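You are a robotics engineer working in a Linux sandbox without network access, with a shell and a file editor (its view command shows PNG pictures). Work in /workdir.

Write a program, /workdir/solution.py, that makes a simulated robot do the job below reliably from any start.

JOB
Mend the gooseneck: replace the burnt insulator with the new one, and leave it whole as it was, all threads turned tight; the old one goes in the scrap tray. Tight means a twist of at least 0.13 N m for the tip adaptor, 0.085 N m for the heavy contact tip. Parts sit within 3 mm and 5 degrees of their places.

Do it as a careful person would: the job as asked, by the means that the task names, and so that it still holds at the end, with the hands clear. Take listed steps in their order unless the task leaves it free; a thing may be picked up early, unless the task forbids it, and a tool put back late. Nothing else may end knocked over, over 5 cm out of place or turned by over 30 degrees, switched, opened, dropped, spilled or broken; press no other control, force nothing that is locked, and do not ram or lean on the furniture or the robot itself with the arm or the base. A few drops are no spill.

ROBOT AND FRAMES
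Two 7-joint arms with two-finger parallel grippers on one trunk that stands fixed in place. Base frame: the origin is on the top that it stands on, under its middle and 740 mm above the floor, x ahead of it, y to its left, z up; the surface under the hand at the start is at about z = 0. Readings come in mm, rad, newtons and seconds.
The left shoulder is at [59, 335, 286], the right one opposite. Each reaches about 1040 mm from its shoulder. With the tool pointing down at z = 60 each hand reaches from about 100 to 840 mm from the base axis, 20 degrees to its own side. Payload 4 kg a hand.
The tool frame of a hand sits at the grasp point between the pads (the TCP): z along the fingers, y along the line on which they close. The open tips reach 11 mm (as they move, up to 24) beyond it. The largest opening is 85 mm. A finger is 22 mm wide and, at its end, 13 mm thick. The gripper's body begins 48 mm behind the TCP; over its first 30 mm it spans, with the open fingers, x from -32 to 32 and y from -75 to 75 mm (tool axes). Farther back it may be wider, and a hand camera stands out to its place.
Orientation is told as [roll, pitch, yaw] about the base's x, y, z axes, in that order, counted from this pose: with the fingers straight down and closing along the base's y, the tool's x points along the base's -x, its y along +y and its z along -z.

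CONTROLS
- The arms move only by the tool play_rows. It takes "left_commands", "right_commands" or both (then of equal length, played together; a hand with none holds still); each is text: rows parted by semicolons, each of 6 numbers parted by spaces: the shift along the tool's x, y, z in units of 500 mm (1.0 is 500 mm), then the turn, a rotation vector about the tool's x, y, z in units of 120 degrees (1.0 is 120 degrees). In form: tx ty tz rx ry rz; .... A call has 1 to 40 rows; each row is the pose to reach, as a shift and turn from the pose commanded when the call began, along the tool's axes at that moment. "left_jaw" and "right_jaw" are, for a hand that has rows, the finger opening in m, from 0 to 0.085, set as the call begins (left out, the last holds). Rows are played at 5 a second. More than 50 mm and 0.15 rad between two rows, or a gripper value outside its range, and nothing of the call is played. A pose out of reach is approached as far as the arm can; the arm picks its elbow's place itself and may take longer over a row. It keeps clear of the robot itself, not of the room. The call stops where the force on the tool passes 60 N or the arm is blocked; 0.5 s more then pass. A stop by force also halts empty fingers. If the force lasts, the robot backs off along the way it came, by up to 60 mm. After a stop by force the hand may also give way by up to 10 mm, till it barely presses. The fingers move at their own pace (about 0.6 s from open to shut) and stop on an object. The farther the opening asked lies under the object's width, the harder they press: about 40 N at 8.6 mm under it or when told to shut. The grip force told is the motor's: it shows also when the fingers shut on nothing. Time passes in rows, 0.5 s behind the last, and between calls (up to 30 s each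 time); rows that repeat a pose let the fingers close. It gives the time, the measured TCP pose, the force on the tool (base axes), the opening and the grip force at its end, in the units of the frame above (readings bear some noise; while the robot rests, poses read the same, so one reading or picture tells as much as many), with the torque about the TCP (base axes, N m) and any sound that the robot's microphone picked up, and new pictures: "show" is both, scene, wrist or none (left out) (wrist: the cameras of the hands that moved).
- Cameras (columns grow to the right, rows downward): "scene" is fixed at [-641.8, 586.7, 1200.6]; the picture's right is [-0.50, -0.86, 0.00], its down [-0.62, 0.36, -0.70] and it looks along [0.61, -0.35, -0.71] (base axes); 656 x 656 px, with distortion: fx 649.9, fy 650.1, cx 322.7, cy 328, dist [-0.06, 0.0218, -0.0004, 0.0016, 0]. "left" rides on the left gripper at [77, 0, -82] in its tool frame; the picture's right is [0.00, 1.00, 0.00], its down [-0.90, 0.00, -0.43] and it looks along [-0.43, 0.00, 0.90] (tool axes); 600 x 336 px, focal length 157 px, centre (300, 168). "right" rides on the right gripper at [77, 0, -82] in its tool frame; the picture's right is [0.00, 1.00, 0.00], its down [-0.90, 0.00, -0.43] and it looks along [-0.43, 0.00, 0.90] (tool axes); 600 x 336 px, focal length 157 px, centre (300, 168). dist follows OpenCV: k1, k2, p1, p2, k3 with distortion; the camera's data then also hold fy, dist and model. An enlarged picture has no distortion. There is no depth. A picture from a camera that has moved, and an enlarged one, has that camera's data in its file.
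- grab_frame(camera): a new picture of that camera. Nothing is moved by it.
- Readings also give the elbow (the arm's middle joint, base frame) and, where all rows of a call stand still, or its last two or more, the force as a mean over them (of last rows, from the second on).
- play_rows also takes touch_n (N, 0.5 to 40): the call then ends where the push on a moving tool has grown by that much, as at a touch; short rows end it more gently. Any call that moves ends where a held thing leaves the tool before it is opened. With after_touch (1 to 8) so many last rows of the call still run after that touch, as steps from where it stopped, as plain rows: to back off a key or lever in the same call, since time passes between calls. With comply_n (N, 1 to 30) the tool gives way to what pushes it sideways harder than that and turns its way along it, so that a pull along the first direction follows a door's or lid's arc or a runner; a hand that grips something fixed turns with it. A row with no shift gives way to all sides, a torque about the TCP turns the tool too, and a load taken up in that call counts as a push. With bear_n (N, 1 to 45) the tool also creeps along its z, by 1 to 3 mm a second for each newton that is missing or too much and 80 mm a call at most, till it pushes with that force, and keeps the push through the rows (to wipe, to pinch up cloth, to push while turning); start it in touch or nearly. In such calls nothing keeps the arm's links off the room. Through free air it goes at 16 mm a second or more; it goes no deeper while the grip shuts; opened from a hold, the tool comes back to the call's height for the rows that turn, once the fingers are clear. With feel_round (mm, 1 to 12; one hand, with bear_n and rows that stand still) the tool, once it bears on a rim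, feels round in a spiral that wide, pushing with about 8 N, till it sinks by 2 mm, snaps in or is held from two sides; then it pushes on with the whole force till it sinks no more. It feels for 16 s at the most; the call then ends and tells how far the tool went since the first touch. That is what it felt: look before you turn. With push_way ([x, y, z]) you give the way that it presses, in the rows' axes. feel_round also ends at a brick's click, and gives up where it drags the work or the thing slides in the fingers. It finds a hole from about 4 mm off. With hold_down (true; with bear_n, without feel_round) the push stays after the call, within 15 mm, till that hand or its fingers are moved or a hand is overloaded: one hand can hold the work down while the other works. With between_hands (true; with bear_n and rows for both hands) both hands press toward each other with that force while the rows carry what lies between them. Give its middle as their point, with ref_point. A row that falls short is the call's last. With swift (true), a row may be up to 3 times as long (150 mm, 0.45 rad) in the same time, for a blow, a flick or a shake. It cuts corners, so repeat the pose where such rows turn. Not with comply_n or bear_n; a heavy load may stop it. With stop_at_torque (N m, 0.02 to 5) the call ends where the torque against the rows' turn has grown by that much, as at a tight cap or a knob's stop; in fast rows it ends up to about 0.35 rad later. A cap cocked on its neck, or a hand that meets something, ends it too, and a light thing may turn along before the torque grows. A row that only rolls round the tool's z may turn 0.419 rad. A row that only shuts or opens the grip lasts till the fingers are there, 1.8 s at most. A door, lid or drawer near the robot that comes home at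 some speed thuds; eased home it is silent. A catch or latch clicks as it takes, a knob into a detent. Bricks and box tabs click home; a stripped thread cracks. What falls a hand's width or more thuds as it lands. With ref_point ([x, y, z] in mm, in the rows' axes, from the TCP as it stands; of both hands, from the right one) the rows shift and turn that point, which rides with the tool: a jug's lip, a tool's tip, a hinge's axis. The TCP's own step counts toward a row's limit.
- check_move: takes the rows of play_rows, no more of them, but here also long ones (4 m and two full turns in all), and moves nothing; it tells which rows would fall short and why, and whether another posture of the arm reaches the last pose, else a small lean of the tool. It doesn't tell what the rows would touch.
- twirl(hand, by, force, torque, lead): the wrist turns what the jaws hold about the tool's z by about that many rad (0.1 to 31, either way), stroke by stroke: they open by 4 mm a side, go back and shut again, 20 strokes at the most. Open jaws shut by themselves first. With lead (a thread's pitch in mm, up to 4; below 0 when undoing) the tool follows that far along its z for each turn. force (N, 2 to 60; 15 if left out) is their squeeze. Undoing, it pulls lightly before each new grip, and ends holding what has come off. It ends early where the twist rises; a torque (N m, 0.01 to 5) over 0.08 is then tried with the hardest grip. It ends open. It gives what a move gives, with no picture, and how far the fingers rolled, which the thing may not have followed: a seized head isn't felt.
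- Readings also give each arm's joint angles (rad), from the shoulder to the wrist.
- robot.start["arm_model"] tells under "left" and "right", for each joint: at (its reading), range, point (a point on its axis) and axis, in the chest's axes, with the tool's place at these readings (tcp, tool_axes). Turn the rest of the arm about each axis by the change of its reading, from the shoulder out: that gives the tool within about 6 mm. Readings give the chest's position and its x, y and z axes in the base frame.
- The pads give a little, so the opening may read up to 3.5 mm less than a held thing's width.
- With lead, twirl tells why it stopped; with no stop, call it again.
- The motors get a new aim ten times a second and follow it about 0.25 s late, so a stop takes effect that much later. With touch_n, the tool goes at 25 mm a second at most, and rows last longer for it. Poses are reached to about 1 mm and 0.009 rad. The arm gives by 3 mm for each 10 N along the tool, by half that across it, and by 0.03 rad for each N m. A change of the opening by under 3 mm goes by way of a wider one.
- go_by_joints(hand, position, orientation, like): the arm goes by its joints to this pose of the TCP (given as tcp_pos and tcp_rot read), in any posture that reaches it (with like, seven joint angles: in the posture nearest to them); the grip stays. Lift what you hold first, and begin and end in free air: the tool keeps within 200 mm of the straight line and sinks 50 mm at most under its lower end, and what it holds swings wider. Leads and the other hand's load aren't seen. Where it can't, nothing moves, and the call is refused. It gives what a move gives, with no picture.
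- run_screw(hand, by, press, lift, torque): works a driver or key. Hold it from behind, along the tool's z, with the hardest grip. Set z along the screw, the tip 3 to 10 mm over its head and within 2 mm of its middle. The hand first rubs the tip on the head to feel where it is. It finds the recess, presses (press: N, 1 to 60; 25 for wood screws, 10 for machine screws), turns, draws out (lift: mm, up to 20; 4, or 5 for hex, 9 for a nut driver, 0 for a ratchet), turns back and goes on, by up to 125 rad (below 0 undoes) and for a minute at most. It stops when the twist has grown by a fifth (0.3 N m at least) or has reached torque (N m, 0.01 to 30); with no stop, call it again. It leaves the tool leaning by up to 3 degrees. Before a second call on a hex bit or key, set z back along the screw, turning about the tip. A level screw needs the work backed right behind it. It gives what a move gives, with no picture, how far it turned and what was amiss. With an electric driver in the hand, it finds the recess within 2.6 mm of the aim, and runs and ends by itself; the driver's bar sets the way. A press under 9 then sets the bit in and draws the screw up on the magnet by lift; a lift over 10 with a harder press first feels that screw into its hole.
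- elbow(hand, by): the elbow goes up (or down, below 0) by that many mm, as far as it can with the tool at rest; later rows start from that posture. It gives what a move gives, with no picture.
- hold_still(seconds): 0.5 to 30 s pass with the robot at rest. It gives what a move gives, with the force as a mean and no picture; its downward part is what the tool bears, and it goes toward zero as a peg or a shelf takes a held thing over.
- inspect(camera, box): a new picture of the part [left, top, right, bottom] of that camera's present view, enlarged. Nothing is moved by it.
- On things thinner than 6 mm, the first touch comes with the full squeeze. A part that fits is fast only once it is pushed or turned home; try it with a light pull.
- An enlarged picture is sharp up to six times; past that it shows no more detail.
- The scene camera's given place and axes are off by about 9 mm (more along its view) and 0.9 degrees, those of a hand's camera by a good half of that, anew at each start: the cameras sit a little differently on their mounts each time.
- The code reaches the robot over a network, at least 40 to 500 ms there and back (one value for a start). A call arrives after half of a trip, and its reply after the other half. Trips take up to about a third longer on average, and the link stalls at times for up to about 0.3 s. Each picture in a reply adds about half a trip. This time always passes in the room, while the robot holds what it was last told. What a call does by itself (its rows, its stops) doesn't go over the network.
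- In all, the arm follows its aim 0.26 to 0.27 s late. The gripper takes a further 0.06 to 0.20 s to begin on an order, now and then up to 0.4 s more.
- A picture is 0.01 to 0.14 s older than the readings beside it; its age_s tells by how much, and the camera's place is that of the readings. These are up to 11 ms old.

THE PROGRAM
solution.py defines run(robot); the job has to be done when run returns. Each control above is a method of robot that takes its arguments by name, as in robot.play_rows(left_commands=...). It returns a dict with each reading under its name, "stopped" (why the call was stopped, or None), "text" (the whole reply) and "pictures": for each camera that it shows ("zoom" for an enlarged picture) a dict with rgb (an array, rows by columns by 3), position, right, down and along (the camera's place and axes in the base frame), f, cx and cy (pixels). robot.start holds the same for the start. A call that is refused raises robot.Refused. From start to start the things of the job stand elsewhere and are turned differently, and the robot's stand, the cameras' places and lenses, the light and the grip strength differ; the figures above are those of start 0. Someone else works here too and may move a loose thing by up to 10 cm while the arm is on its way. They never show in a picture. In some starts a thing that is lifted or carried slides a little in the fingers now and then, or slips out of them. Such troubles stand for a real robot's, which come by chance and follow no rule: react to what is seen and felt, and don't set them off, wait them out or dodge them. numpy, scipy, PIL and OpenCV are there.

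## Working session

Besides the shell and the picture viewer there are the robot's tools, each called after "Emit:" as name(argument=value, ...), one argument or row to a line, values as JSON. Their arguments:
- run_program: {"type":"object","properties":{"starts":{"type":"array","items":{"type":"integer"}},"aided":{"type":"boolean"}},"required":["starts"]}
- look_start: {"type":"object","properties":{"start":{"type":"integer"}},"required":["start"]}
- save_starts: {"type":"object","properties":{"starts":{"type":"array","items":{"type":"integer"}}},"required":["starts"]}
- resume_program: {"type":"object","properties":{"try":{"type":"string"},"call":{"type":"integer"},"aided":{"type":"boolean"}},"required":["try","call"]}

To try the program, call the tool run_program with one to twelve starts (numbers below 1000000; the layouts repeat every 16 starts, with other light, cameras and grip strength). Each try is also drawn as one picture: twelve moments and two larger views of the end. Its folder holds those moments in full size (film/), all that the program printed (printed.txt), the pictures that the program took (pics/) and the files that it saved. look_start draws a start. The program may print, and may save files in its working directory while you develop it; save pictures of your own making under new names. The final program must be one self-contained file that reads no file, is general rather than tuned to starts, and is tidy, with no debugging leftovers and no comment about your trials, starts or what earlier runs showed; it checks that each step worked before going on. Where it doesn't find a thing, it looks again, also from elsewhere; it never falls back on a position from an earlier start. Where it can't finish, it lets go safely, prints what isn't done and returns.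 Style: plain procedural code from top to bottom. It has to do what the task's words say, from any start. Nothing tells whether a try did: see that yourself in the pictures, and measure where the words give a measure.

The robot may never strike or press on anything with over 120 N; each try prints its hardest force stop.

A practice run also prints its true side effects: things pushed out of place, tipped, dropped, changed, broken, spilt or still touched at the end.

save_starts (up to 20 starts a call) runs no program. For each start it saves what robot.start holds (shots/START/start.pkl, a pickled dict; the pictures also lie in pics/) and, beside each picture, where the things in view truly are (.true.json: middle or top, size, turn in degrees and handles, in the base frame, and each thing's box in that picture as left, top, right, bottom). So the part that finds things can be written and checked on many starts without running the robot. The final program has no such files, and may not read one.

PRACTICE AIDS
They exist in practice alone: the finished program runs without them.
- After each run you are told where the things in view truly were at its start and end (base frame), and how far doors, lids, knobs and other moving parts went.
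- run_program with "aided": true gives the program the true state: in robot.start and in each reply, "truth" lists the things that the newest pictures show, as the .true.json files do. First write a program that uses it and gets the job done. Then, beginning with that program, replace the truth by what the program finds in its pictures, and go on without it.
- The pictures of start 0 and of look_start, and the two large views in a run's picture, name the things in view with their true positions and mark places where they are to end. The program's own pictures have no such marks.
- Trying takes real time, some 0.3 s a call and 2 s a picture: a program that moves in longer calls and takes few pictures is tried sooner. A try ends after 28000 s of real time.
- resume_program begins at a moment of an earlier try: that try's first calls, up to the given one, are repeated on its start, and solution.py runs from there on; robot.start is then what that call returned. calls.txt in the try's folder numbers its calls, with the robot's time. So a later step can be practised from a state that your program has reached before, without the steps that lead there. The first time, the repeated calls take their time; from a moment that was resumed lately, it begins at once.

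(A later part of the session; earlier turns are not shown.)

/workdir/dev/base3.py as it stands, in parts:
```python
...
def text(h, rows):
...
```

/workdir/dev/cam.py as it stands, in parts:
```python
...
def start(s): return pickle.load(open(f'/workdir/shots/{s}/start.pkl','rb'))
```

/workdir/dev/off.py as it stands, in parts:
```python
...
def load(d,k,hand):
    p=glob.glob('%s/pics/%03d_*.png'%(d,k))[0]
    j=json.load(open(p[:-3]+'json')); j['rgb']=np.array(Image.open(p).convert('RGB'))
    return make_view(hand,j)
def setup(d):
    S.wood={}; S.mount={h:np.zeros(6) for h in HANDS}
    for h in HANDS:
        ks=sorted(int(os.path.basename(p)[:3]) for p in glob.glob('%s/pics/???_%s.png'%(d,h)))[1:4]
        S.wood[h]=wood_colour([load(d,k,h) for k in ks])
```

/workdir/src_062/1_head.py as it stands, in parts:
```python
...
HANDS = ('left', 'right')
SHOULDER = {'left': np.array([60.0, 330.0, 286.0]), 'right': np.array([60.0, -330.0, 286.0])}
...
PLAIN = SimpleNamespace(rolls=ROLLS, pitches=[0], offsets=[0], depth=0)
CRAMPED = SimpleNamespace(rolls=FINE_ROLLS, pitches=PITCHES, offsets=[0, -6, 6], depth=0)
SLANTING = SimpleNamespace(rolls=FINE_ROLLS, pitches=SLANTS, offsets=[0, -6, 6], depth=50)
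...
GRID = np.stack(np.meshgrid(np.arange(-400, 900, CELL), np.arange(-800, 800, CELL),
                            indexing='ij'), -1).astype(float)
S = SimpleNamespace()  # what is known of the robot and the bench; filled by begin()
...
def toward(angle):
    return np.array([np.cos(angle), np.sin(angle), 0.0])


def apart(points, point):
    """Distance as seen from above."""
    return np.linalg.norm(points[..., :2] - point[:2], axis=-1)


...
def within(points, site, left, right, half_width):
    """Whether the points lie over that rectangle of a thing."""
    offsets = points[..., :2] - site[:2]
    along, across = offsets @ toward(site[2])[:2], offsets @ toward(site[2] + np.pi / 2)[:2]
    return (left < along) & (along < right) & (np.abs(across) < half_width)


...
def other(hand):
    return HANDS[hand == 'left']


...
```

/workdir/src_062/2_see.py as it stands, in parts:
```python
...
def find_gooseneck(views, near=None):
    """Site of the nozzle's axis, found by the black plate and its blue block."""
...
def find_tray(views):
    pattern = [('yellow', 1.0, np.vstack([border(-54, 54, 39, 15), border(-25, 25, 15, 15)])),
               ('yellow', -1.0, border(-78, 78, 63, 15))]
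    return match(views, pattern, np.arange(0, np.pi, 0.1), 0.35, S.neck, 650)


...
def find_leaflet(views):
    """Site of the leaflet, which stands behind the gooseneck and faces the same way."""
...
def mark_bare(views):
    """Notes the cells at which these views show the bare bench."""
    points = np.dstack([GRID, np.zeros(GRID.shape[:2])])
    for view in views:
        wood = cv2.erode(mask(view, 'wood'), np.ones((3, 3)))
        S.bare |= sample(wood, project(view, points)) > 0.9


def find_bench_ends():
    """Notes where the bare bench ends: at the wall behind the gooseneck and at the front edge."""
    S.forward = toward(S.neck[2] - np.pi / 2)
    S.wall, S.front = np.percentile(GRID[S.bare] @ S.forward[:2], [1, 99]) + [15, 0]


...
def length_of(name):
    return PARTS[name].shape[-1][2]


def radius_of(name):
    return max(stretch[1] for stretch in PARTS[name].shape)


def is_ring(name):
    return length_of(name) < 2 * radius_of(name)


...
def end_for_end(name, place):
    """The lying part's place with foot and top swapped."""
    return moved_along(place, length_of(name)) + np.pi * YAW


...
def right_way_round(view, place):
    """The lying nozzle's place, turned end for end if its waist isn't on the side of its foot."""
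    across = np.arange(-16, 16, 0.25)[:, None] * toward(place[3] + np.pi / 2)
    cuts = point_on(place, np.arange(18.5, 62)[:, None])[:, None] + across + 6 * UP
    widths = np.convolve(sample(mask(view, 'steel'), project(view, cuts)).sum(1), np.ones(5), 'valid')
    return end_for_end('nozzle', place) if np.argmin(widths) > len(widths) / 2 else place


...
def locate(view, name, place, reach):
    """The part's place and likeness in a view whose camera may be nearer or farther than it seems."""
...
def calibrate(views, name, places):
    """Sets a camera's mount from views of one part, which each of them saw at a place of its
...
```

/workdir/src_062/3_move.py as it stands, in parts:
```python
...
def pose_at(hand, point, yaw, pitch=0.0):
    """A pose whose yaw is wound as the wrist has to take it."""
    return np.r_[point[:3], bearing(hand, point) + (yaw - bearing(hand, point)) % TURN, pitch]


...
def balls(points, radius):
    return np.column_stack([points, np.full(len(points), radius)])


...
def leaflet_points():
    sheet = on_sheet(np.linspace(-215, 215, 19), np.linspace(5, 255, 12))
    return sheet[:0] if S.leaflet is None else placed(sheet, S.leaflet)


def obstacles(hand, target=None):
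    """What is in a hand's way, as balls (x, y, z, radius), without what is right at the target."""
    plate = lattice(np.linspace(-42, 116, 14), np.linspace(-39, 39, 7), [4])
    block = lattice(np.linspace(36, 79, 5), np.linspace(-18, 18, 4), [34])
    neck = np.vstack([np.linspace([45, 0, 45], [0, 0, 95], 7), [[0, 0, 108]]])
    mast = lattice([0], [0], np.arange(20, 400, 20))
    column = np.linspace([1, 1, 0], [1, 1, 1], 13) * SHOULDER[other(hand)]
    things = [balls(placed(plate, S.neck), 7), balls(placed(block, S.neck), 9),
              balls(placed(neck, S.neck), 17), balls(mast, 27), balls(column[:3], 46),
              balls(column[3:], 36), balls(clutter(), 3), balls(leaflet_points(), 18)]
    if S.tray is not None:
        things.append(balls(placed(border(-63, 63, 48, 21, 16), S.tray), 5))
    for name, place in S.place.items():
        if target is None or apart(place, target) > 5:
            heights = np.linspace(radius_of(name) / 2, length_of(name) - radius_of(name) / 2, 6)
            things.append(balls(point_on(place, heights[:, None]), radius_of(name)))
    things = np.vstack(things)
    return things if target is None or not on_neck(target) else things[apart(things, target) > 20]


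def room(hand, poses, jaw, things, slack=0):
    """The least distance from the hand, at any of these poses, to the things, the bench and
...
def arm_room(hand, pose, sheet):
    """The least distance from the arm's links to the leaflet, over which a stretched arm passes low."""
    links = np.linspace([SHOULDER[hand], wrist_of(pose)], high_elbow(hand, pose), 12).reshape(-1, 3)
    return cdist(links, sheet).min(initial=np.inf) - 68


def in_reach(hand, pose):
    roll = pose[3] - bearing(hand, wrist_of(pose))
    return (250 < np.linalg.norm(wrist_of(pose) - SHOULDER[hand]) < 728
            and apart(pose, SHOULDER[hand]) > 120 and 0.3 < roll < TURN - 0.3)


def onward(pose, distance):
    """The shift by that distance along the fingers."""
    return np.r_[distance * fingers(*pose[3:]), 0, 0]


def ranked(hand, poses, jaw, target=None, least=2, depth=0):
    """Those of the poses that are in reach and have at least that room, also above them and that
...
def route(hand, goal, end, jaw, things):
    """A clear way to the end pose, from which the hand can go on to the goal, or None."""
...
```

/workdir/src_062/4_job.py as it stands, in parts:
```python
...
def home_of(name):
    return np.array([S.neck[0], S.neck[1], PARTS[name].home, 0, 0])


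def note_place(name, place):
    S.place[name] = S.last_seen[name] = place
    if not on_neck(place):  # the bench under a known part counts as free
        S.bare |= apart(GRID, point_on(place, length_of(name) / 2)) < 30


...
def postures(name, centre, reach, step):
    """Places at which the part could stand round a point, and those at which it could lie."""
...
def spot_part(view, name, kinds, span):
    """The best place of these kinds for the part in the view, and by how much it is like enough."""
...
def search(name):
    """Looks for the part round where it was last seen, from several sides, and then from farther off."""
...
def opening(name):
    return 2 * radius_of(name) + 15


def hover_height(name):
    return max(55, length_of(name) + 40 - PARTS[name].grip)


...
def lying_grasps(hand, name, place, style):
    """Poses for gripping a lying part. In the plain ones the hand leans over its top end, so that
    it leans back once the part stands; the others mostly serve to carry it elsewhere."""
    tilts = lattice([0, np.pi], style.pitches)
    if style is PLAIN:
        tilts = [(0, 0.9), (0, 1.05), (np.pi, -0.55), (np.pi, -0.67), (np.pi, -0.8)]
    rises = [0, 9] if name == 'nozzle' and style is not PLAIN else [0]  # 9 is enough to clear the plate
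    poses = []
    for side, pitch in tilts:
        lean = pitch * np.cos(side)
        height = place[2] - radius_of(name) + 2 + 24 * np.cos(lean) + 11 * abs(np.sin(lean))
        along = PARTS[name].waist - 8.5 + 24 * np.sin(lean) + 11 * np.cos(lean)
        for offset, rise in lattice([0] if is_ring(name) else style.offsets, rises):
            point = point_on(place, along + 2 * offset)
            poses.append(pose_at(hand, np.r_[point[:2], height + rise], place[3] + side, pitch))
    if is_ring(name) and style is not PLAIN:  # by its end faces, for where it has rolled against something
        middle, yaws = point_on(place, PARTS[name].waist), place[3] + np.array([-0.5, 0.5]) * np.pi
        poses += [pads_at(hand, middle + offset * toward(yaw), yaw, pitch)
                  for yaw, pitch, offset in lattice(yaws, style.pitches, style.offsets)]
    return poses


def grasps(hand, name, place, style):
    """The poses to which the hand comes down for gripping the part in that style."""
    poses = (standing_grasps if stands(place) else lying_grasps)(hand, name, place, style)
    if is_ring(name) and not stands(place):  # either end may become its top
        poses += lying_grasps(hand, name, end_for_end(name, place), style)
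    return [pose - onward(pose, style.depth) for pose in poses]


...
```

```bash
cd /workdir && python3 - <<'E'
import glob,os,json
from PIL import Image,ImageDraw
d='runs/063_start176/pics/'
fs=sorted(glob.glob(d+'*.png'),key=lambda p:int(os.path.basename(p).split('_')[0]))
names=[os.path.basename(f)[:-4] for f in fs]
print(' '.join(n for n in names if int(n.split('_')[0])>330))
E
sed -n 330,470p runs/063_start176/calls.txt | awk '{printf "%s:%d:%s ", $1,$2,substr($4,1,2)}'
```

```text
332_zoom 347_zoom 350_zoom 388_zoom 392_zoom 407_zoom 411_zoom 426_right 427_zoom 428_zoom 429_zoom 430_zoom 431_zoom 432_zoom 433_zoom 434_zoom 437_zoom 451_right 452_zoom 453_zoom 454_zoom 455_zoom 456_zoom 457_zoom 458_zoom 459_zoom 460_zoom 466_right 467_zoom 468_zoom 469_zoom 470_zoom 471_zoom 472_zoom 473_zoom 476_right 477_zoom 478_zoom 479_zoom 480_zoom 481_zoom 482_zoom 483_zoom 485_zoom 486_zoom 489_right 490_zoom 491_zoom 492_zoom 493_zoom 494_zoom 495_zoom 496_zoom 499_right 500_zoom 501_zoom 502_zoom 504_zoom 505_zoom 506_zoom 507_zoom 510_right 511_zoom 512_zoom 513_zoom 514_zoom 515_zoom 516_zoom 517_zoom 627_left 628_zoom 629_zoom 630_zoom 631_zoom 632_zoom 633_zoom 634_zoom 635_zoom 636_zoom 645_right 646_zoom 647_zoom 648_zoom 649_zoom 650_zoom 651_zoom 652_zoom 655_right 656_zoom 657_zoom 658_zoom 660_zoom 661_zoom 662_zoom 663_zoom 666_right 667_zoom 668_zoom 669_zoom 670_zoom 671_zoom 672_zoom 673_zoom 679_right 680_zoom 681_zoom 682_zoom 683_zoom 684_zoom 685_zoom 686_zoom 687_zoom 688_zoom 693_right 694_zoom 695_zoom 696_zoom 697_zoom 698_zoom 699_zoom 700_zoom 703_right 704_zoom 706_zoom 707_zoom 708_zoom 709_zoom 710_zoom 711_zoom 712_zoom 713_zoom 716_right 717_zoom 718_zoom 719_zoom 720_zoom 721_zoom 722_zoom 723_zoom 726_right 727_zoom 728_zoom 730_zoom 731_zoom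 732_zoom 733_zoom 734_zoom 737_right 738_zoom 739_zoom 740_zoom 741_zoom 742_zoom 743_zoom 744_zoom 854_left 855_zoom 856_zoom 857_zoom 858_zoom 859_zoom 860_zoom 861_zoom 869_right 870_zoom 871_zoom 872_zoom 873_zoom 874_zoom 875_zoom 876_zoom 879_right 880_zoom 882_zoom 883_zoom 884_zoom 885_zoom 886_zoom 887_zoom 890_right 891_zoom 892_zoom 893_zoom 894_zoom 895_zoom 896_zoom 897_zoom 902_right 903_zoom 904_zoom 905_zoom 906_zoom 907_zoom 908_zoom 910_zoom 911_zoom 912_zoom
330:587:pl 331:588:pl 332:589:pl 333:590:pl 334:591:pl 335:592:pl 336:593:pl 337:594:pl 338:595:pl 339:596:pl 340:597:pl 341:599:pl 342:599:in 343:601:el 344:601:ch 345:606:pl 346:606:in 347:607:ch 348:608:pl 349:609:pl 350:613:pl 351:614:pl 352:616:pl 353:616:ch 354:621:pl 355:623:pl 356:626:pl 357:633:pl 358:635:pl 359:637:pl 360:637:in 361:638:el 362:639:ch 363:641:pl 364:642:in 365:642:ch 366:643:pl 367:644:pl 368:649:pl 369:650:pl 370:652:pl 371:654:el 372:654:ch 373:656:pl 374:658:pl 375:659:pl 376:659:ch 377:663:pl 378:663:gr 379:664:in 380:667:in 381:669:in 382:672:in 383:673:in 384:675:in 385:677:in 386:678:in 387:678:ch 388:681:pl 389:681:in 390:682:ch 391:683:pl 392:684:pl 393:689:pl 394:690:pl 395:692:pl 396:692:ch 397:697:pl 398:698:pl 399:700:pl 400:700:ch 401:703:pl 402:703:gr 403:704:in 404:707:in 405:710:in 406:711:in 407:713:in 408:716:in 409:719:in 410:722:in 411:723:in 412:725:pl 413:726:pl 414:726:ch 415:728:pl 416:728:gr 417:730:in 418:733:in 419:734:in 420:734:in 421:737:in 422:740:in 423:743:in 424:746:ch 425:750:pl 426:750:gr 427:752:in 428:755:in 429:756:in 430:757:in 431:759:in 432:762:in 433:765:in 434:769:in 435:770:in 436:770:ch 437:777:pl 438:778:gr 439:779:in 440:782:in 441:783:in 442:784:in 443:786:in 444:789:in 445:792:in 446:795:ch 447:799:pl 448:799:gr 449:801:in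 450:805:in 451:807:in 452:810:in 453:811:in 454:812:in 455:816:in 456:819:ch 457:822:pl 458:822:gr 459:824:in 460:825:in 461:827:in 462:830:in 463:831:in 464:834:in 465:836:in 466:837:ch 467:837:ch 468:837:ch 469:838:ch 470:838:ch 
```

View /workdir/runs/063_start176/film.png

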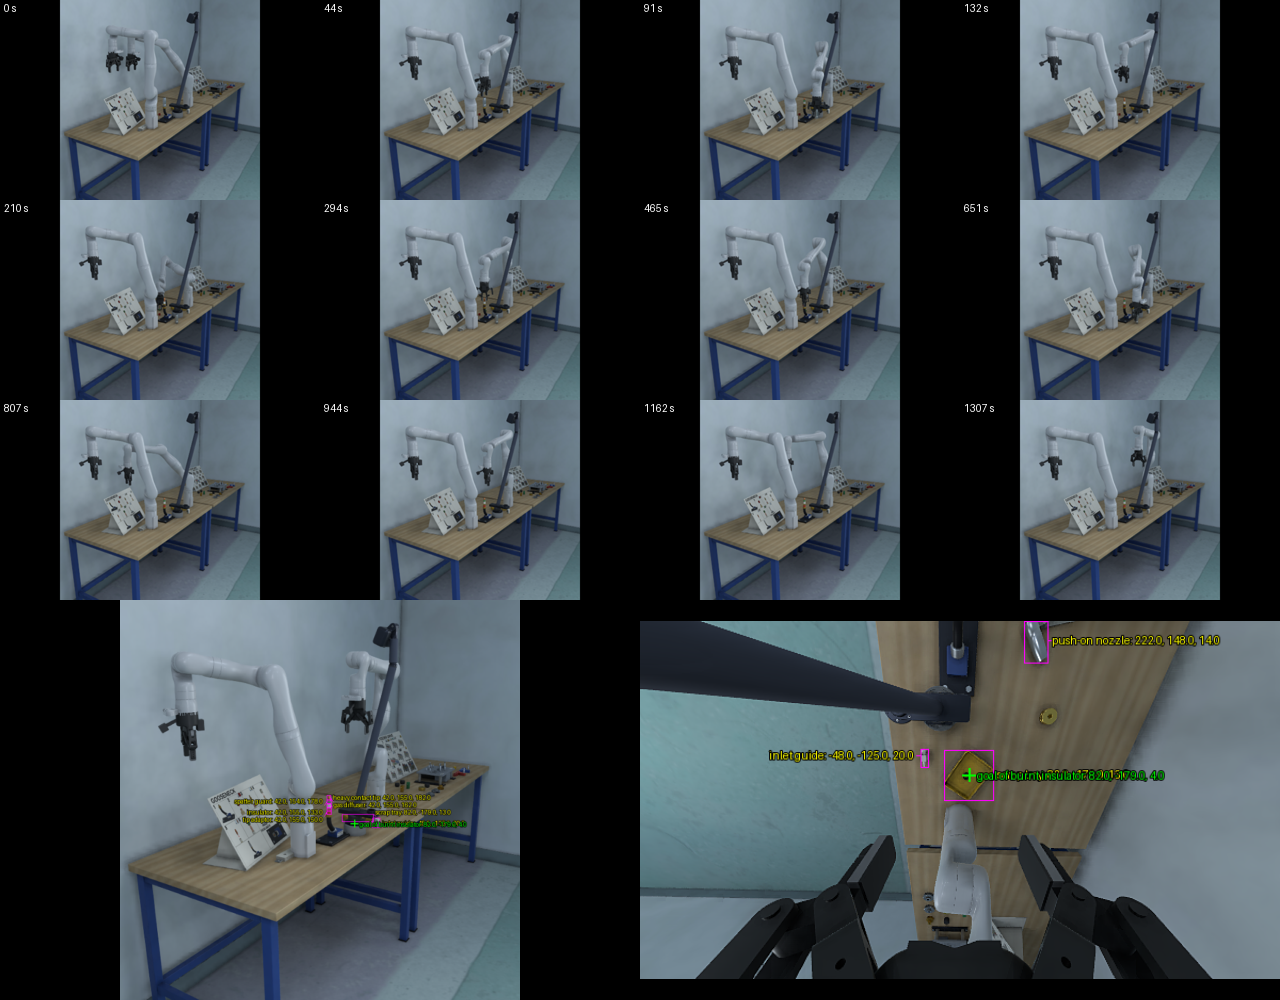

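```bash
cd /workdir && cat src/2_see.py | sed -n '/^def mark_bare/,$p' | head -150; grep -n "^def " src/2_see.py | tr '\n' ' '
```

```text
def mark_bare(views):
    """Notes the cells at which these views show the bare bench."""
    points = np.dstack([GRID, np.zeros(GRID.shape[:2])])
    for view in views:
        wood = cv2.erode(mask(view, 'wood'), np.ones((3, 3)))
        S.bare |= sample(wood, project(view, points)) > 0.9


def find_bench_ends():
    """Notes where the bare bench ends: at the wall behind the gooseneck and at the front edge."""
    S.forward = toward(S.neck[2] - np.pi / 2)
    S.wall, S.front = np.percentile(GRID[S.bare] @ S.forward[:2], [1, 99]) + [15, 0]


def floor_at(points):
    """Height of what a part would rest on there."""
    heights = 10.0 * within(points, S.neck, -48, 122, 45)
    return heights if S.tray is None else np.where(within(points, S.tray, -65, 65, 50), 4.0, heights)


# ---------------------------------------------------------------- the parts in pictures

def axis_of(places):
    heading, lean = places[..., 3], places[..., 4]
    return np.stack([np.sin(lean) * np.cos(heading), np.sin(lean) * np.sin(heading), np.cos(lean)], -1)


def length_of(name):
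    return PARTS[name].shape[-1][2]


def radius_of(name):
    return max(stretch[1] for stretch in PARTS[name].shape)


def is_ring(name):
    return length_of(name) < 2 * radius_of(name)


def point_on(places, height):
    return places[..., :3] + height * axis_of(places)


def moved_along(places, distance):
    return np.concatenate([point_on(places, distance), places[..., 3:]], -1)


def end_for_end(name, place):
    """The lying part's place with foot and top swapped."""
    return moved_along(place, length_of(name)) + np.pi * YAW


def stands(place):
    return np.cos(place[4]) > 0.7


def on_neck(place):
    return place[2] > 100


def contour(name, standing):
    """Points on a part's outline: height, radius, angle from the camera's side, the outward
    direction (along the radius, along the axis) and the colour within."""
    part = PARTS[name]
    _, _, top, top_radius, top_colour = part.shape[-1]
    foot, foot_radius, _, _, foot_colour = part.shape[0]
    circle, half = np.arange(0, TURN, TURN / 20), np.linspace(-1.3, 1.3, 8)
    points = [(top, part.bore, a, -1, 0, top_colour) for a in circle if standing and part.bore]
    if standing and name == 'nozzle':  # its sides mirror the bench, only the rim shows
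        return points + [(top, top_radius, a, 1, 0, top_colour) for a in circle]
    if standing and name == 'head':  # the tip's end face may shine
        top_colour = 'glint'
    flank, top_side = (FLANK, 0) if name == 'nozzle' else (0, np.pi)  # its end faces mirror it too
    points += [(top - 0.3, top_radius - 0.3 - flank, top_side + a, 1, 1, top_colour) for a in half]
    points += [(foot + 0.3, foot_radius - 0.3 - flank, a, 1, -1, foot_colour) for a in half]
    for low, low_radius, high, high_radius, colour in part.shape:
        for share in np.linspace(0.15, 0.85, 3 + int(high - low) // 12):
            height, radius = low + share * (high - low), low_radius + share * (high_radius - low_radius)
            points += [(height, radius - flank, a, 1, 0, colour) for a in (-np.pi / 2, np.pi / 2)]
    return points


def likeness(view, name, places, span):
    """From 0 to 1 for each place: how well the part's outline, looked at span mm to both
    sides, parts its own colour from another one."""
    points = contour(name, stands(places[0]))
    height, radius, angle, outward, onward = (np.array([p[k] for p in points])[:, None] for k in range(5))
    colours = np.array([p[5] for p in points])
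    eye = camera(view)[0]
    if name == 'nozzle':
        span = min(span, RIM / 2) if stands(places[0]) else span + FLANK
    reach = max(1.2, span * view.f / np.linalg.norm(point_on(places, length_of(name)).mean(0) - eye))
    image = cv2.GaussianBlur(view.colour, (0, 0), 0.45 * reach)
    masks = {colour: cv2.GaussianBlur(mask(view, colour), (0, 0), 0.45 * reach) for colour in set(colours)}
    scores = []
    for batch in np.array_split(places, len(places) // 4000 + 1):
        axis = axis_of(batch)[:, None]
        sight = eye - point_on(batch, length_of(name) / 2)[:, None]
        facing = (sight * axis).sum(-1, keepdims=True)
        near_side = unit(sight - facing * axis) * np.where((facing > 0) | (name == 'nozzle'), 1, -1)
        radial = np.cos(angle) * near_side + np.sin(angle) * np.cross(axis, near_side)
        edge = batch[:, None, :3] + height * axis + radius * radial
        pixels = project(view, edge)
        normal = reach * unit(project(view, edge + 0.1 * (outward * radial + onward * axis)) - pixels)
        inner, outer = (sample(image, pixels + side * normal, cv2.BORDER_REPLICATE) for side in (-1, 1))
        step = np.tanh(np.linalg.norm(outer - inner, axis=-1) / 0.3)
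        for colour, own in masks.items():
            step[:, colours == colour] *= sample(own, (pixels - normal)[:, colours == colour])
        scores.append(step.mean(1))
    return np.concatenate(scores)


def fit(view, name, places, span=1.0):
    """The best of these places, bettered in the ways in which the part can move, and its likeness."""
    moves = [Z] if on_neck(places[0]) else [X, Y] if stands(places[0]) else [X, Y, 0.06 * YAW]
    return refine(view, name, places, moves, span)


def refine(view, name, places, moves, span=1.0):
    steps = lattice(*[[-1, 0, 1]] * len(moves)) @ np.array(moves)
    middle = length_of(name) / 2
    for scale in (span, span, 1, 1, 0.5, 0.5, 0.25, 0.25, 0.12):
        scores = likeness(view, name, places, max(0.6, scale))
        best = places[np.argmax(scores)]
        places = moved_along(moved_along(best, middle) + scale * steps, -middle)
    return best, scores.max()


def right_way_round(view, place):
    """The lying nozzle's place, turned end for end if its waist isn't on the side of its foot."""
    across = np.arange(-16, 16, 0.25)[:, None] * toward(place[3] + np.pi / 2)
    cuts = point_on(place, np.arange(18.5, 62)[:, None])[:, None] + across + 6 * UP
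    widths = np.convolve(sample(mask(view, 'steel'), project(view, cuts)).sum(1), np.ones(5), 'valid')
    return end_for_end('nozzle', place) if np.argmin(widths) > len(widths) / 2 else place


def around(place, reach, step, turns=(0,)):
    """Places on a square about this one."""
    shifts = np.arange(-reach, reach + 0.01, step)
    return place + lattice(shifts, shifts, [0], turns, [0])


def sight_line(view, name, place):
    return np.r_[unit(point_on(place, length_of(name)) - camera(view)[0]), 0, 0]


def locate(view, name, place, reach):
    """The part's place and likeness in a view whose camera may be nearer or farther than it seems."""
    sight = sight_line(view, name, place)
    places = np.vstack([around(place + depth * sight, reach, 1) for depth in (-7, 0, 7)])
4:def log_colour(rgb): 9:def wood_colour(views): 22:def make_view(hand, picture): 30:def look(hand): 36:def zoom(hand, point, size): 51:def mask(view, colour): 56:def camera(view, mount=None): 62:def project(view, points, mount=None): 68:def sample(image, pixels, border_mode=cv2.BORDER_CONSTANT): 75:def layer(views, colour, height): 88:def match(views, pattern, yaws, least, near=None, reach=0): 109:def find_gooseneck(views, near=None): 118:def find_tray(views): 124:def tray_is_there(view): 132:def on_sheet(across, rises): 138:def find_leaflet(views): 147:def mark_bare(views): 155:def find_bench_ends(): 161:def floor_at(points): 169:def axis_of(places): 174:def length_of(name): 178:def radius_of(name): 182:def is_ring(name): 186:def point_on(places, height): 190:def moved_along(places, distance): 194:def end_for_end(name, place): 199:def stands(place): 203:def on_neck(place): 207:def contour(name, standing): 229:def likeness(view, name, places, span): 259:def fit(view, name, places, span=1.0): 265:def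 refine(view, name, places, moves, span=1.0): 275:def right_way_round(view, place): 283:def around(place, reach, step, turns=(0,)): 289:def sight_line(view, name, place): 293:def locate(view, name, place, reach): 302:def calibrate(views, name, places): 
```

```bash
cd /workdir && python3 - <<'E'
import glob,os,json
from PIL import Image,ImageDraw
d='runs/063_start176/pics/'
sel='426_right 434_zoom 437_zoom 451_right 452_zoom 453_zoom 459_zoom 460_zoom 466_right 476_right 485_zoom 486_zoom 489_right 499_right 510_right 517_zoom 627_left 635_zoom 636_zoom 645_right'.split()
W,H=320,180
s=Image.new('RGB',(W*4,H*((len(sel)+3)//4)))
for i,n in enumerate(sel):
    im=Image.open(d+n+'.png').convert('RGB').resize((W,H)); ImageDraw.Draw(im).text((2,2),n,fill=(255,255,0)); s.paste(im,(i%4*W,i//4*H))
s.save('pics/t176.png')
E
cat runs/063_start176/pics/460_zoom.json; echo; cat dev/off.py; sed -n 1,66p src/2_see.py
```

```text
{"position": [155.0, 177.4, 373.9], "right": [0.9845, -0.1755, 0.001], "down": [-0.159, -0.8898, 0.4277], "along": [-0.0742, -0.4212, -0.9039], "f": 879.9, "cx": 126.4, "cy": 548.8, "age_s": 0.118}
"""offline helpers for unaided runs"""
import glob,json,os,sys,pickle
from PIL import Image
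exec(open('/workdir/src/1_head.py').read()+open('/workdir/src/2_see.py').read())
np.set_printoptions(precision=2,suppress=True,linewidth=200)
def load(d,k,hand):
    p=glob.glob('%s/pics/%03d_*.png'%(d,k))[0]
    j=json.load(open(p[:-3]+'json')); j['rgb']=np.array(Image.open(p).convert('RGB'))
    return make_view(hand,j)
def setup(d):
    S.wood={}; S.mount={h:np.zeros(6) for h in HANDS}
    for h in HANDS:
        ks=sorted(int(os.path.basename(p)[:3]) for p in glob.glob('%s/pics/???_%s.png'%(d,h)))[1:4]
        S.wood[h]=wood_colour([load(d,k,h) for k in ks])

# ---------------------------------------------------------------- pictures

def log_colour(rgb):
    level = np.log(cv2.GaussianBlur(rgb.astype(np.float32), (0, 0), 0.6) + 6)
    return np.dstack([level[..., 0] - level[..., 1], level[..., 2] - level[..., 1], level.mean(-1)])


def wood_colour(views):
    """The bench's colour as one camera sees it: the large, mildly warm share of its pictures."""
    colours = np.concatenate([view.colour[::3, ::3].reshape(-1, 3) for view in views])
    warmth = colours[:, 0] - colours[:, 1]
    chosen = (warmth > 0.05) & (warmth < 0.6)
    for _ in range(4):
        if not chosen.any():
            raise Setback('the bench is not in sight')
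        wood = np.median(colours[chosen], 0)
        chosen = np.abs(warmth - wood[0] + wood[1]) < 0.1
    return wood


def make_view(hand, picture):
    return SimpleNamespace(
        hand=hand, colour=log_colour(picture['rgb']), f=picture['f'],
        position=np.array(picture['position'], float),
        centre=np.array([picture['cx'], picture['cy']]) - 0.5,
        axes=np.column_stack([picture['right'], picture['down'], picture['along']]))


def look(hand):
    view = make_view(hand, call('grab_frame', camera=hand)['pictures'][hand])
    S.views.append(view)
    return view


def zoom(hand, point, size):
    """An enlarged view, about that many mm high, around the point."""
    first, (position, axes) = S.first_view[hand]
    now, now_axes = tool(hand)
    turn = now_axes @ axes.T
    view = SimpleNamespace(hand=hand, f=first.f, centre=first.centre, axes=turn @ first.axes,
                           position=now + turn @ (first.position - position))
    whole = np.array(first.colour.shape[1::-1])
    share = np.clip(size * view.f / np.linalg.norm(point - view.position) / whole[1], 1 / 6, 0.9)
    half = np.round(whole * share / 2).astype(int)
    middle = np.clip(project(view, point), half, whole - half).astype(int)
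    box = np.r_[middle - half, middle + half].tolist()
    return make_view(hand, call('inspect', camera=hand, box=box)['pictures']['zoom'])


def mask(view, colour):
    low, high = (np.array(COLOURS[colour]).T + S.wood[view.hand]).astype(float)
    return cv2.inRange(view.colour, low, high).astype(np.float32) / 255


def camera(view, mount=None):
    """Place and axes of a view's camera, with the error of its mount taken out."""
    mount = S.mount[view.hand] if mount is None else mount
    return view.position + view.axes @ mount[:3], view.axes @ Rotation.from_rotvec(mount[3:]).as_matrix()


def project(view, points, mount=None):
    position, axes = camera(view, mount)
    seen = (points - position) @ axes
    return seen[..., :2] / np.maximum(seen[..., 2:], 1e-2) * view.f + view.centre
```

View /workdir/pics/t176.png

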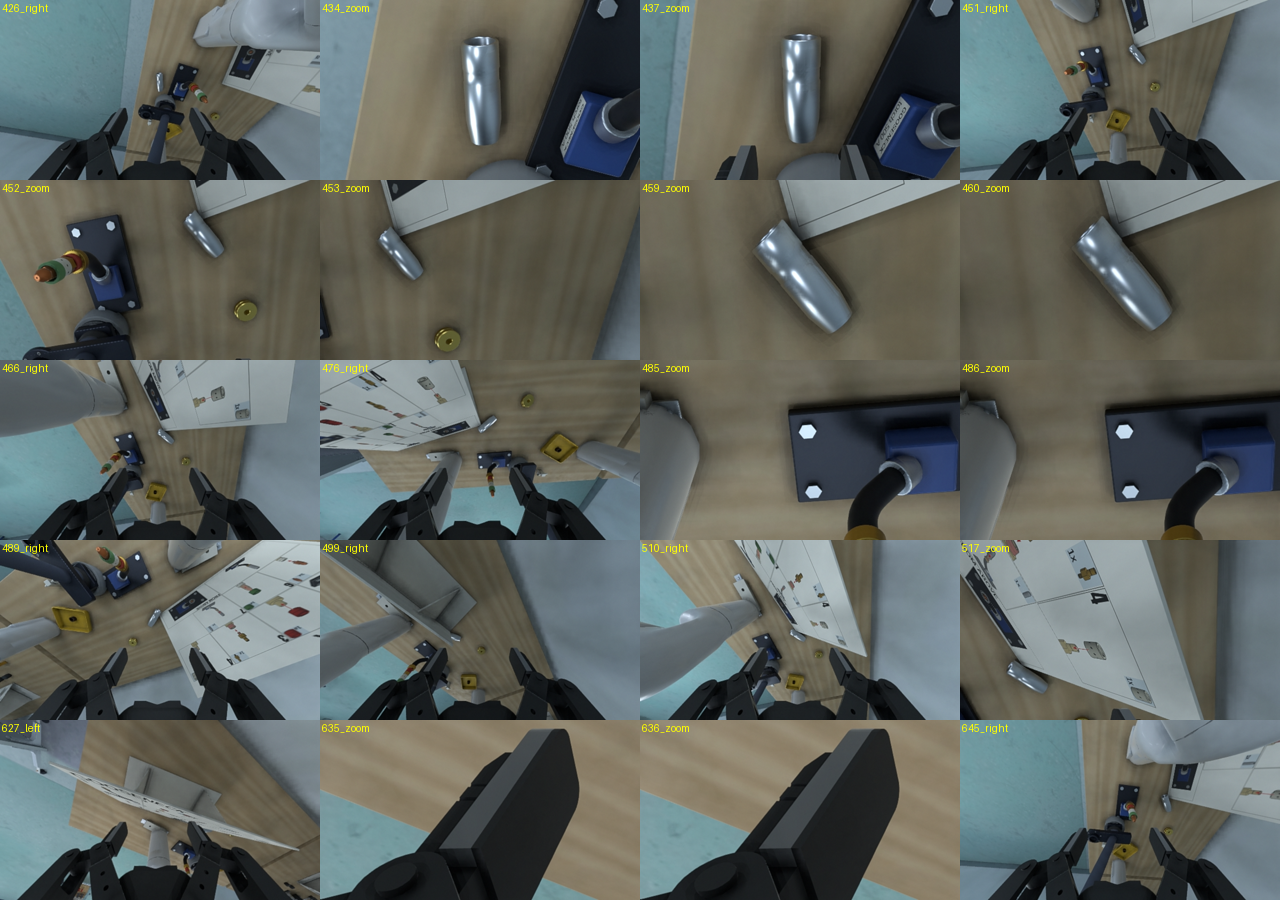

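```bash
cd /workdir && cat > dev/g176.py <<'E'
exec(open('/workdir/dev/off.py').read())
exec(open('/workdir/src/3_move.py').read()+open('/workdir/src/4_job.py').read())
def state(d, upto=50):
    setup(d)
    S.bare=np.zeros(GRID.shape[:2],bool); S.tray=S.leaflet=None
    S.views=[load(d,int(os.path.basename(p)[:3]),h) for h in HANDS for p in sorted(glob.glob('%s/pics/0??_%s.png'%(d,h)))[1:] if int(os.path.basename(p)[:3])<upto]
    S.neck=find_gooseneck(S.views); S.tray=find_tray(S.views); S.leaflet=find_leaflet(S.views)
    mark_bare(S.views); find_bench_ends()
    S.place={n:home_of(n) for n in ('guard','head','new insulator')}; S.last_seen={}
    S.load=dict.fromkeys(HANDS); S.aim={h:np.r_[150,100,290,4.5,0] for h in HANDS}; S.window=[0,7]
    S.worker = min(HANDS, key=lambda hand: abs(apart(S.neck, SHOULDER[hand]) - 520))
if __name__=='__main__':
    d='runs/063_start176'; state(d)
    print(S.neck,S.tray,S.leaflet)
    v=load(d,460,'right')
    best=spot_part(v,'nozzle',postures('nozzle',np.r_[222,148],12,1.5),1.0); print(best)
    place=right_way_round(v,best[0]); print(place)
    for k in (426,451): mark_bare([load(d,k,'right')])
    note_place('nozzle',place)
    for hand in HANDS:
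        things=obstacles(hand,place)
        for sn,style in (('plain',PLAIN),('cramped',CRAMPED),('slant',SLANTING)):
            poses=grasps(hand,'nozzle',place,style)
            res=[]
            for p in poses:
                way=[p+onward(p,s) for s in range(style.depth,0,-25)]+[p+r*Z for r in (0,20,45)]
                res.append((min(room(hand,[w],43,things) for w in way),arm_room(hand,way[0],leaflet_points()),in_reach(hand,p),p))
            res=[r for r in res if r[2]]
            res.sort(key=lambda r:-min(r[:2])); print(hand,sn,len(poses),len(res),[('%.1f %.0f'%r[:2],r[3].round(1).tolist()) for r in res[:3]])
    L=leaflet_points(); print(L[np.argsort(apart(L,place))[:4]])
E
python3 dev/g176.py; sed -n 132,146p src/2_see.py
```

```text
[ 45.  160.    4.7] [  80.  -175.     0.9] [180.   400.     4.91]
(array([242.31, 116.06,  14.  ,   2.14,   1.57]), np.float32(0.2787025))
[199.19 183.44  14.     5.28   1.57]
left plain 5 3 [('-3.0 150', [229.1, 136.8, 28.2, 2.1, -0.6]), ('-3.0 166', [229.9, 135.4, 27.6, 2.1, -0.7]), ('-3.0 168', [230.7, 134.3, 26.6, 2.1, -0.8])]
left cramped 84 22 [('10.3 144', [234.7, 128.0, 37.4, 2.1, -0.4]), ('5.3 142', [234.7, 128.0, 28.4, 2.1, -0.4]), ('2.4 118', [233.2, 130.3, 28.2, 2.1, -0.3])]
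left slant 60 12 [('-2.6 159', [244.7, 112.4, 78.3, 2.1, -0.6]), ('-3.0 157', [244.7, 112.4, 69.3, 2.1, -0.6]), ('-3.0 165', [251.1, 102.3, 69.3, 2.1, -0.6])]
right plain 5 5 [('3.2 215', [231.1, 133.6, 25.5, 5.3, 0.9]), ('-3.0 151', [229.1, 136.8, 28.2, 2.1, -0.6]), ('-3.0 239', [231.4, 133.1, 23.5, 5.3, 1.0])]
right cramped 84 84 [('13.4 171', [235.9, 126.1, 37.0, 5.3, 0.6]), ('13.0 169', [235.9, 126.1, 28.0, 5.3, 0.6]), ('12.6 142', [234.7, 128.0, 28.4, 5.3, 0.4])]
right slant 60 50 [('14.9 199', [255.2, 95.8, 72.6, 5.3, 0.8]), ('13.2 198', [255.2, 95.8, 63.6, 5.3, 0.8]), ('4.8 188', [248.8, 106.0, 63.6, 5.3, 0.8])]
[[224.66 189.68   5.  ]
 [219.97 213.1    5.  ]
 [235.8  191.91  27.73]
 [231.11 215.33  27.73]]
def on_sheet(across, rises):
    """Points on the leaflet's leaning sheet, counted from the middle of its lower edge."""
    grid = lattice(across, rises)
    return np.column_stack([grid[:, 0], 0.5 * grid[:, 1], grid[:, 1]])


def find_leaflet(views):
    """Site of the leaflet, which stands behind the gooseneck and faces the same way."""
    inside = on_sheet(np.linspace(-200, 200, 9), [10, 90, 170, 250])
    before = lattice(np.linspace(-200, 200, 9), [-12], [0])
    beside = on_sheet([-225, 225], [10, 90, 170])
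    pattern = [('white', 0.6, inside), ('wood', -1.0, inside), ('wood', 0.3, before), ('wood', 0.1, beside)]
    return match(views, pattern, S.neck[2] + np.arange(-0.6, 0.6, 0.03), 0.3, S.neck, 480)
```

```bash
cd /workdir && cat > dev/g176b.py <<'E'
__name__='x'
exec(open('/workdir/dev/g176.py').read())
d='runs/063_start176'; state(d)
def aim_of(v,hand):
    y=v.axes[:,0]; z=-0.43*v.axes[:,1]+0.9*v.axes[:,2]; x=np.cross(y,z)
    p=v.position-77*x+82*z
    return pose_at(hand,p,np.arctan2(-y[0],y[1]))
v=load(d,451,'right'); S.aim['right']=aim_of(v,'right'); print(S.aim)
for k in (426,451): mark_bare([load(d,k,'right')])
first_short_row=lambda h,rows: None
for place in ([199.,181,14,5.32,1.57],end_for_end('nozzle',np.array([199.,181,14,5.32,1.57]))):
    place=np.array(place); note_place('nozzle',place)
    for sn,style in (('plain',PLAIN),('cramped',CRAMPED),('slant',SLANTING)):
        goals=ranked('right',grasps('right','nozzle',place,style),43,place,2,style.depth)
        print(sn,[(g.round(1).tolist(),[route('right',g,g+72*Z,w,obstacles('right')) is not None for w in (85,43)]) for g in goals])
E
python3 dev/g176b.py
```

```text
{'left': array([150. , 100. , 290. ,   4.5,   0. ]), 'right': array([141.64, 102.08, 291.92,   4.54,   0.  ])}
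plain [([232.8, 132.4, 25.5, 5.3, 0.9], [True, True])]
cramped [([236.6, 126.9, 28.4, 5.3, 0.4], [True, True]), ([237.9, 125.1, 28.0, 5.3, 0.6], [True, True]), ([236.6, 126.9, 37.4, 2.2, -0.4], [True, True])]
slant [([258.4, 95.6, 72.6, 5.3, 0.8], [True, True]), ([255.1, 100.3, 56.6, 5.3, 0.9], [True, True])]
plain []
cramped [([232.7, 132.5, 28.5, 5.3, 0.4], [True, True]), ([235.0, 129.3, 28.1, 5.3, 0.6], [True, True]), ([232.7, 132.5, 28.5, 2.2, -0.4], [True, True])]
slant [([256.6, 98.2, 63.7, 5.3, 0.8], [True, True]), ([254.7, 100.8, 56.7, 5.3, 0.9], [True, True])]
```

```bash
cd /workdir && ls runs/063_start176/pics | grep png | head -24 | tr '\n' ' '; sed -n '/^def calibrate/,$p' src/2_see.py; cat > dev/g176c.py <<'E'
__name__='x'
exec(open('/workdir/dev/g176.py').read())
d='runs/063_start176'
def aim_of(v,hand):
    y=v.axes[:,0]; z=-0.43*v.axes[:,1]+0.9*v.axes[:,2]; x=np.cross(y,z)
    p=v.position-77*x+82*z
    return pose_at(hand,p,np.arctan2(-y[0],y[1]))
def full(d,hand):
    num=lambda p:int(os.path.basename(p).split('_')[0])
    zs=sorted(map(num,glob.glob(d+'/pics/*_zoom.png')))
    state(d,zs[0])
    views=[load(d,k,hand) for k in zs[:5]]
    places=[]; p=home_of('nozzle')
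    for v in views:
        p,s=locate(v,'nozzle',p,24); places.append(p)
    p=calibrate(views,'nozzle',places)[0]
    p,mis=calibrate(views,'nozzle',[locate(v,'nozzle',p,2)[0] for v in views])
    S.views+=[load(d,k,hand) for k in sorted(map(num,glob.glob(d+'/pics/*_%s.png'%hand))) if zs[0]<k<zs[4]]
    site=find_gooseneck(S.views,S.neck); S.neck=np.r_[p[:2],site[2]]
    S.tray,S.leaflet=find_tray(S.views),find_leaflet(S.views); mark_bare(S.views); find_bench_ends()
    S.place={n:home_of(n) for n in ('guard','head','new insulator')}
    print(p,mis,S.neck,S.tray,S.leaflet,S.wall)
full(d,'right')
v=load(d,451,'right'); S.aim['right']=aim_of(v,'right')
for k in (426,451): mark_bare([load(d,k,'right')])
first_short_row=lambda h,rows: None
v=load(d,460,'right')
best=spot_part(v,'nozzle',postures('nozzle',np.r_[222,148],12,1.5),1.0); print(best)
place=right_way_round(v,best[0]); print(place); note_place('nozzle',place)
if 1:
    for sn,style in (('plain',PLAIN),('cramped',CRAMPED),('slant',SLANTING)):
        goals=ranked('right',grasps('right','nozzle',place,style),43,place,2,style.depth)
        print(sn,[(g.round(1).tolist(),[route('right',g,g+72*Z,w,obstacles('right')) is not None for w in (85,43)]) for g in goals])
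    print(room('right',[S.aim['right']],85,obstacles('right')))
E
python3 dev/g176c.py
```

```text
000_left.png 000_right.png 000_scene.png 003_left.png 007_left.png 010_left.png 016_right.png 020_right.png 024_right.png 033_zoom.png 034_right.png 038_zoom.png 039_right.png 043_zoom.png 044_right.png 048_zoom.png 051_zoom.png 062_zoom.png 079_zoom.png 083_zoom.png 101_right.png 102_zoom.png 103_zoom.png 105_zoom.png def calibrate(views, name, places):
    """Sets a camera's mount from views of one part, which each of them saw at a place of its
    own. Gives the part's true place and the largest misfit that is left."""
    top = length_of(name) * axis_of(places[0])
    pixels = [project(view, point_on(place, length_of(name))) for view, place in zip(views, places)]

    def misfit(guess):
        point = np.r_[guess[:2], places[0][2]] + top
        errors = [(project(view, point, guess[2:]) - pixel) / view.f * np.linalg.norm(point - view.position)
                  for view, pixel in zip(views, pixels)]
        return np.r_[np.ravel(errors), 0.2 * guess[2:5] / 3.5, 0.2 * guess[5:] / 0.006]

    result = least_squares(misfit, np.r_[places[0][:2], np.zeros(6)], x_scale=[1] * 5 + [0.005] * 3)
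    S.mount[views[0].hand] = result.x[2:]
    return np.r_[result.x[:2], places[0][2:]], np.abs(result.fun[:-6]).max()

[ 42.27 155.79 125.     0.     0.  ] 0.15961310852986185 [ 42.27 155.79   4.7 ] [  80.  -175.     0.9] [190.   360.     4.94] -548.6054526123216
(array([244.31, 115.31,  14.  ,   2.14,   1.57]), np.float32(0.27182525))
[201.19 182.69  14.     5.28   1.57]
plain []
cramped []
slant []
71.577631707782
```

```bash
cd /workdir && sed -n 75,108p src/2_see.py; python3 - <<'E'
import glob,json,re,os
import numpy as np
T={}
for f in glob.glob('shots/*/**/*.true.json',recursive=True):
    k=int(f.split('/')[1])%16
    j=json.load(open(f)); j=j if isinstance(j,list) else j.get('things',j)
    for t in j:
        if t['name']=='leaflet': T[k]=t
print(len(T),T.get(0))
for f in sorted(glob.glob('runs/06[01]*/log.txt')+glob.glob('runs/04[0-3]*/log.txt')):
    k=int(re.search(r'start(\d+)',f)[1])%16
    m=re.search(r'find_leaflet.*-> \[(.*?)\]',open(f).read())
    if m and k in T:
        s=np.array(m[1].split(),float); t=T[k]; a=np.radians(t['yaw']); c=np.array(t['centre'][:2])
        e=np.array([np.cos(a),np.sin(a)]); n=np.array([-e[1],e[0]])
        print(k,'%d,%d,%d'%((s[:2]-c)@e,(s[:2]-c)@n,np.degrees((s[2]-a+np.pi)%(2*np.pi)-np.pi)),end=' | ')
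E
```

```text
def layer(views, colour, height):
    """For each cell at that height, the share of the views that show the colour there."""
    points = np.dstack([GRID, np.full(GRID.shape[:2], float(height))])
    hits, count = 0, 0
    for view in views:
        pixels = project(view, points)
        open_view = np.ones(view.colour.shape[:2], np.float32)
        open_view[200:] = 0  # the hand's own fingers
        hits += sample(mask(view, colour) * open_view, pixels)
        count += sample(open_view, pixels)
    return hits / (count + 0.3)


def match(views, pattern, yaws, least, near=None, reach=0):
    """The site at which a pattern of (colour, weight, points) fits best, if it scores enough."""
    pad = 60
    layers = {(colour, z): np.pad(layer(views, colour, z), pad)
              for colour, _, points in pattern for z in set(points[:, 2])}
    rows, columns = GRID.shape[:2]
    allowed = True if near is None else apart(GRID, near) < reach
    best, best_score = None, least
    for yaw in yaws:
        score = np.zeros((rows, columns), np.float32)
        for colour, weight, points in pattern:
            shifts = np.round(placed(points, (0, 0, yaw))[:, :2] / CELL).astype(int) + pad
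            for (i, j), z in zip(shifts, points[:, 2]):
                score += weight / len(points) * layers[colour, z][i:i + rows, j:j + columns]
        score *= allowed
        cell = np.unravel_index(np.argmax(score), score.shape)
        if score[cell] > best_score:
            best, best_score = np.r_[GRID[cell], yaw], score[cell]
    return best


10 {'name': 'leaflet', 'centre': [272.0, 398.0, 133.0], 'size': [420.0, 193.0, 265.0], 'yaw': -78.0, 'tilt': 0, 'foot_top_z': [0.0, 265.0], 'box': [95, 21, 376, 151]}
4 -1,-96,0 | 5 1,-96,0 | 7 3,-93,0 | 10 6,-96,0 | 11 -7,-95,0 | 13 -11,-93,-1 | 14 -4,-95,0 | 15 -11,-85,-2 | 0 -7,-97,-2 | 10 10,-99,1 | 11 -2,-92,0 | 14 2,-97,0 | 15 -11,-95,0 | 3 -4,-97,0 | 4 9,-93,1 | 0 -2,-98,-2 | 10 10,-99,1 | 15 -6,-95,1 | 3 2,-96,0 | 4 9,-93,1 | 5 5,-93,0 | 0 -12,-96,-2 | 10 10,-99,1 | 15 -11,-95,0 | 3 -15,-97,0 | 4 9,-93,1 | 5 -1,-92,0 | 4 -8,-95,-1 | 5 -1,-92,0 | 7 3,-93,0 | 10 -11,-95,0 | 11 3,-94,0 | 13 -4,-93,-1 | 14 -4,-95,-2 | 15 -11,-95,0 | 4 5,-96,0 | 10 -11,-95,0 | 
```

```bash
cd /workdir && python3 - <<'E'
s=open('dev/g176c.py').read()
s=s[:s.index("full(d,'right')\n")]
s+='''
def count(place,name='nozzle'):
    S.place[name]=place; out=[]
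    for style,least in ((PLAIN,2),(CRAMPED,2),(SLANTING,2),(CRAMPED,-3),(SLANTING,-3)):
        for hand in (S.worker,other(S.worker)):
            g=ranked(hand,grasps(hand,name,place,style),opening(name),place,least,style.depth)
            g=[p for p in g if room(hand,[p+hover_height(name)*Z],85,obstacles(hand))>15]
            if g: return 'PCScs'[len(out)//2]
            out.append(0)
    return '-'
def cases(true,name):
    e=toward(true[2]); n=toward(true[2]+np.pi/2); base=np.r_[true[:2],0]; r=radius_of(name); L=length_of(name)
    out=[]
    for s in (210,150,60,-60,-150,-210):
        for ang in (0,0.5,1.57,-0.5):
            ax=toward(true[2]+ang); ext=abs(ax@n)*L/2+abs(ax@e)*r
            mid=base+s*e-(ext+1)*n+r*UP
            if apart(mid,SHOULDER['left'])<70 or within(mid,S.neck,-60,135,60): continue
            out.append(np.r_[mid-ax*L/2,true[2]+ang,np.pi/2])
    return out
'''
open('dev/g176d.py','w').write(s)
E
cat > /tmp/x.py <<'E'
exec(open('/workdir/dev/g176d.py').read())
import time
full(d,'right')
for k in (426,451): mark_bare([load(d,k,'right')])
true=np.array([272-95*0.978,398-95*0.208,np.radians(282)])
real=np.array([201.19,182.69,14,5.28,1.57])
src=open('/workdir/src/4_job.py').read()
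def variant(offs,rad):
    g=globals()
    exec(src.replace("[0] if is_ring(name) else style.offsets, rises","[0] if is_ring(name) else %s if style is not PLAIN else [0], rises"%offs),g)
    exec(open('/workdir/src/3_move.py').read().replace("balls(leaflet_points(), 18)","balls(leaflet_points(), %d)"%rad),g)
for offs,rad in (([0,-6,6],18),([0,-6,6,-12,12],18),([0,-6,6],8),([0,-6,6,-12,12],8),([0,-6,6,-12,12],0)):
    variant(offs,rad); t=time.time()
    print(offs,rad,count(real),''.join(count(p) for p in cases(true,'nozzle')),end=' '); S.place.pop('nozzle')
    print(''.join(count(p,'guard') for p in cases(true,'guard')) if len(offs)==3 or rad==0 else '',round(time.time()-t)); S.place['guard']=home_of('guard')
E
python3 /tmp/x.py
```

```text
[ 42.27 155.79 125.     0.     0.  ] 0.15961310852986185 [ 42.27 155.79   4.7 ] [  80.  -175.     0.9] [190.   360.     4.94] -548.6054526123216
[0, -6, 6] 18 - --CC--CC---------SS--CC- --------------------sssS 28
[0, -6, 6, -12, 12] 18 - -cCC--CC---------CS--CC-  14
[0, -6, 6] 8 - -cCP-cCC---------SS--CC- cc--c---------------SsSC 26
[0, -6, 6, -12, 12] 8 S -cCP-CCC---------CSc-CC-  14
[0, -6, 6, -12, 12] 0 S ScCP-CCC-s-------CCC-CCc cCsSc---------------SsSC 29
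```

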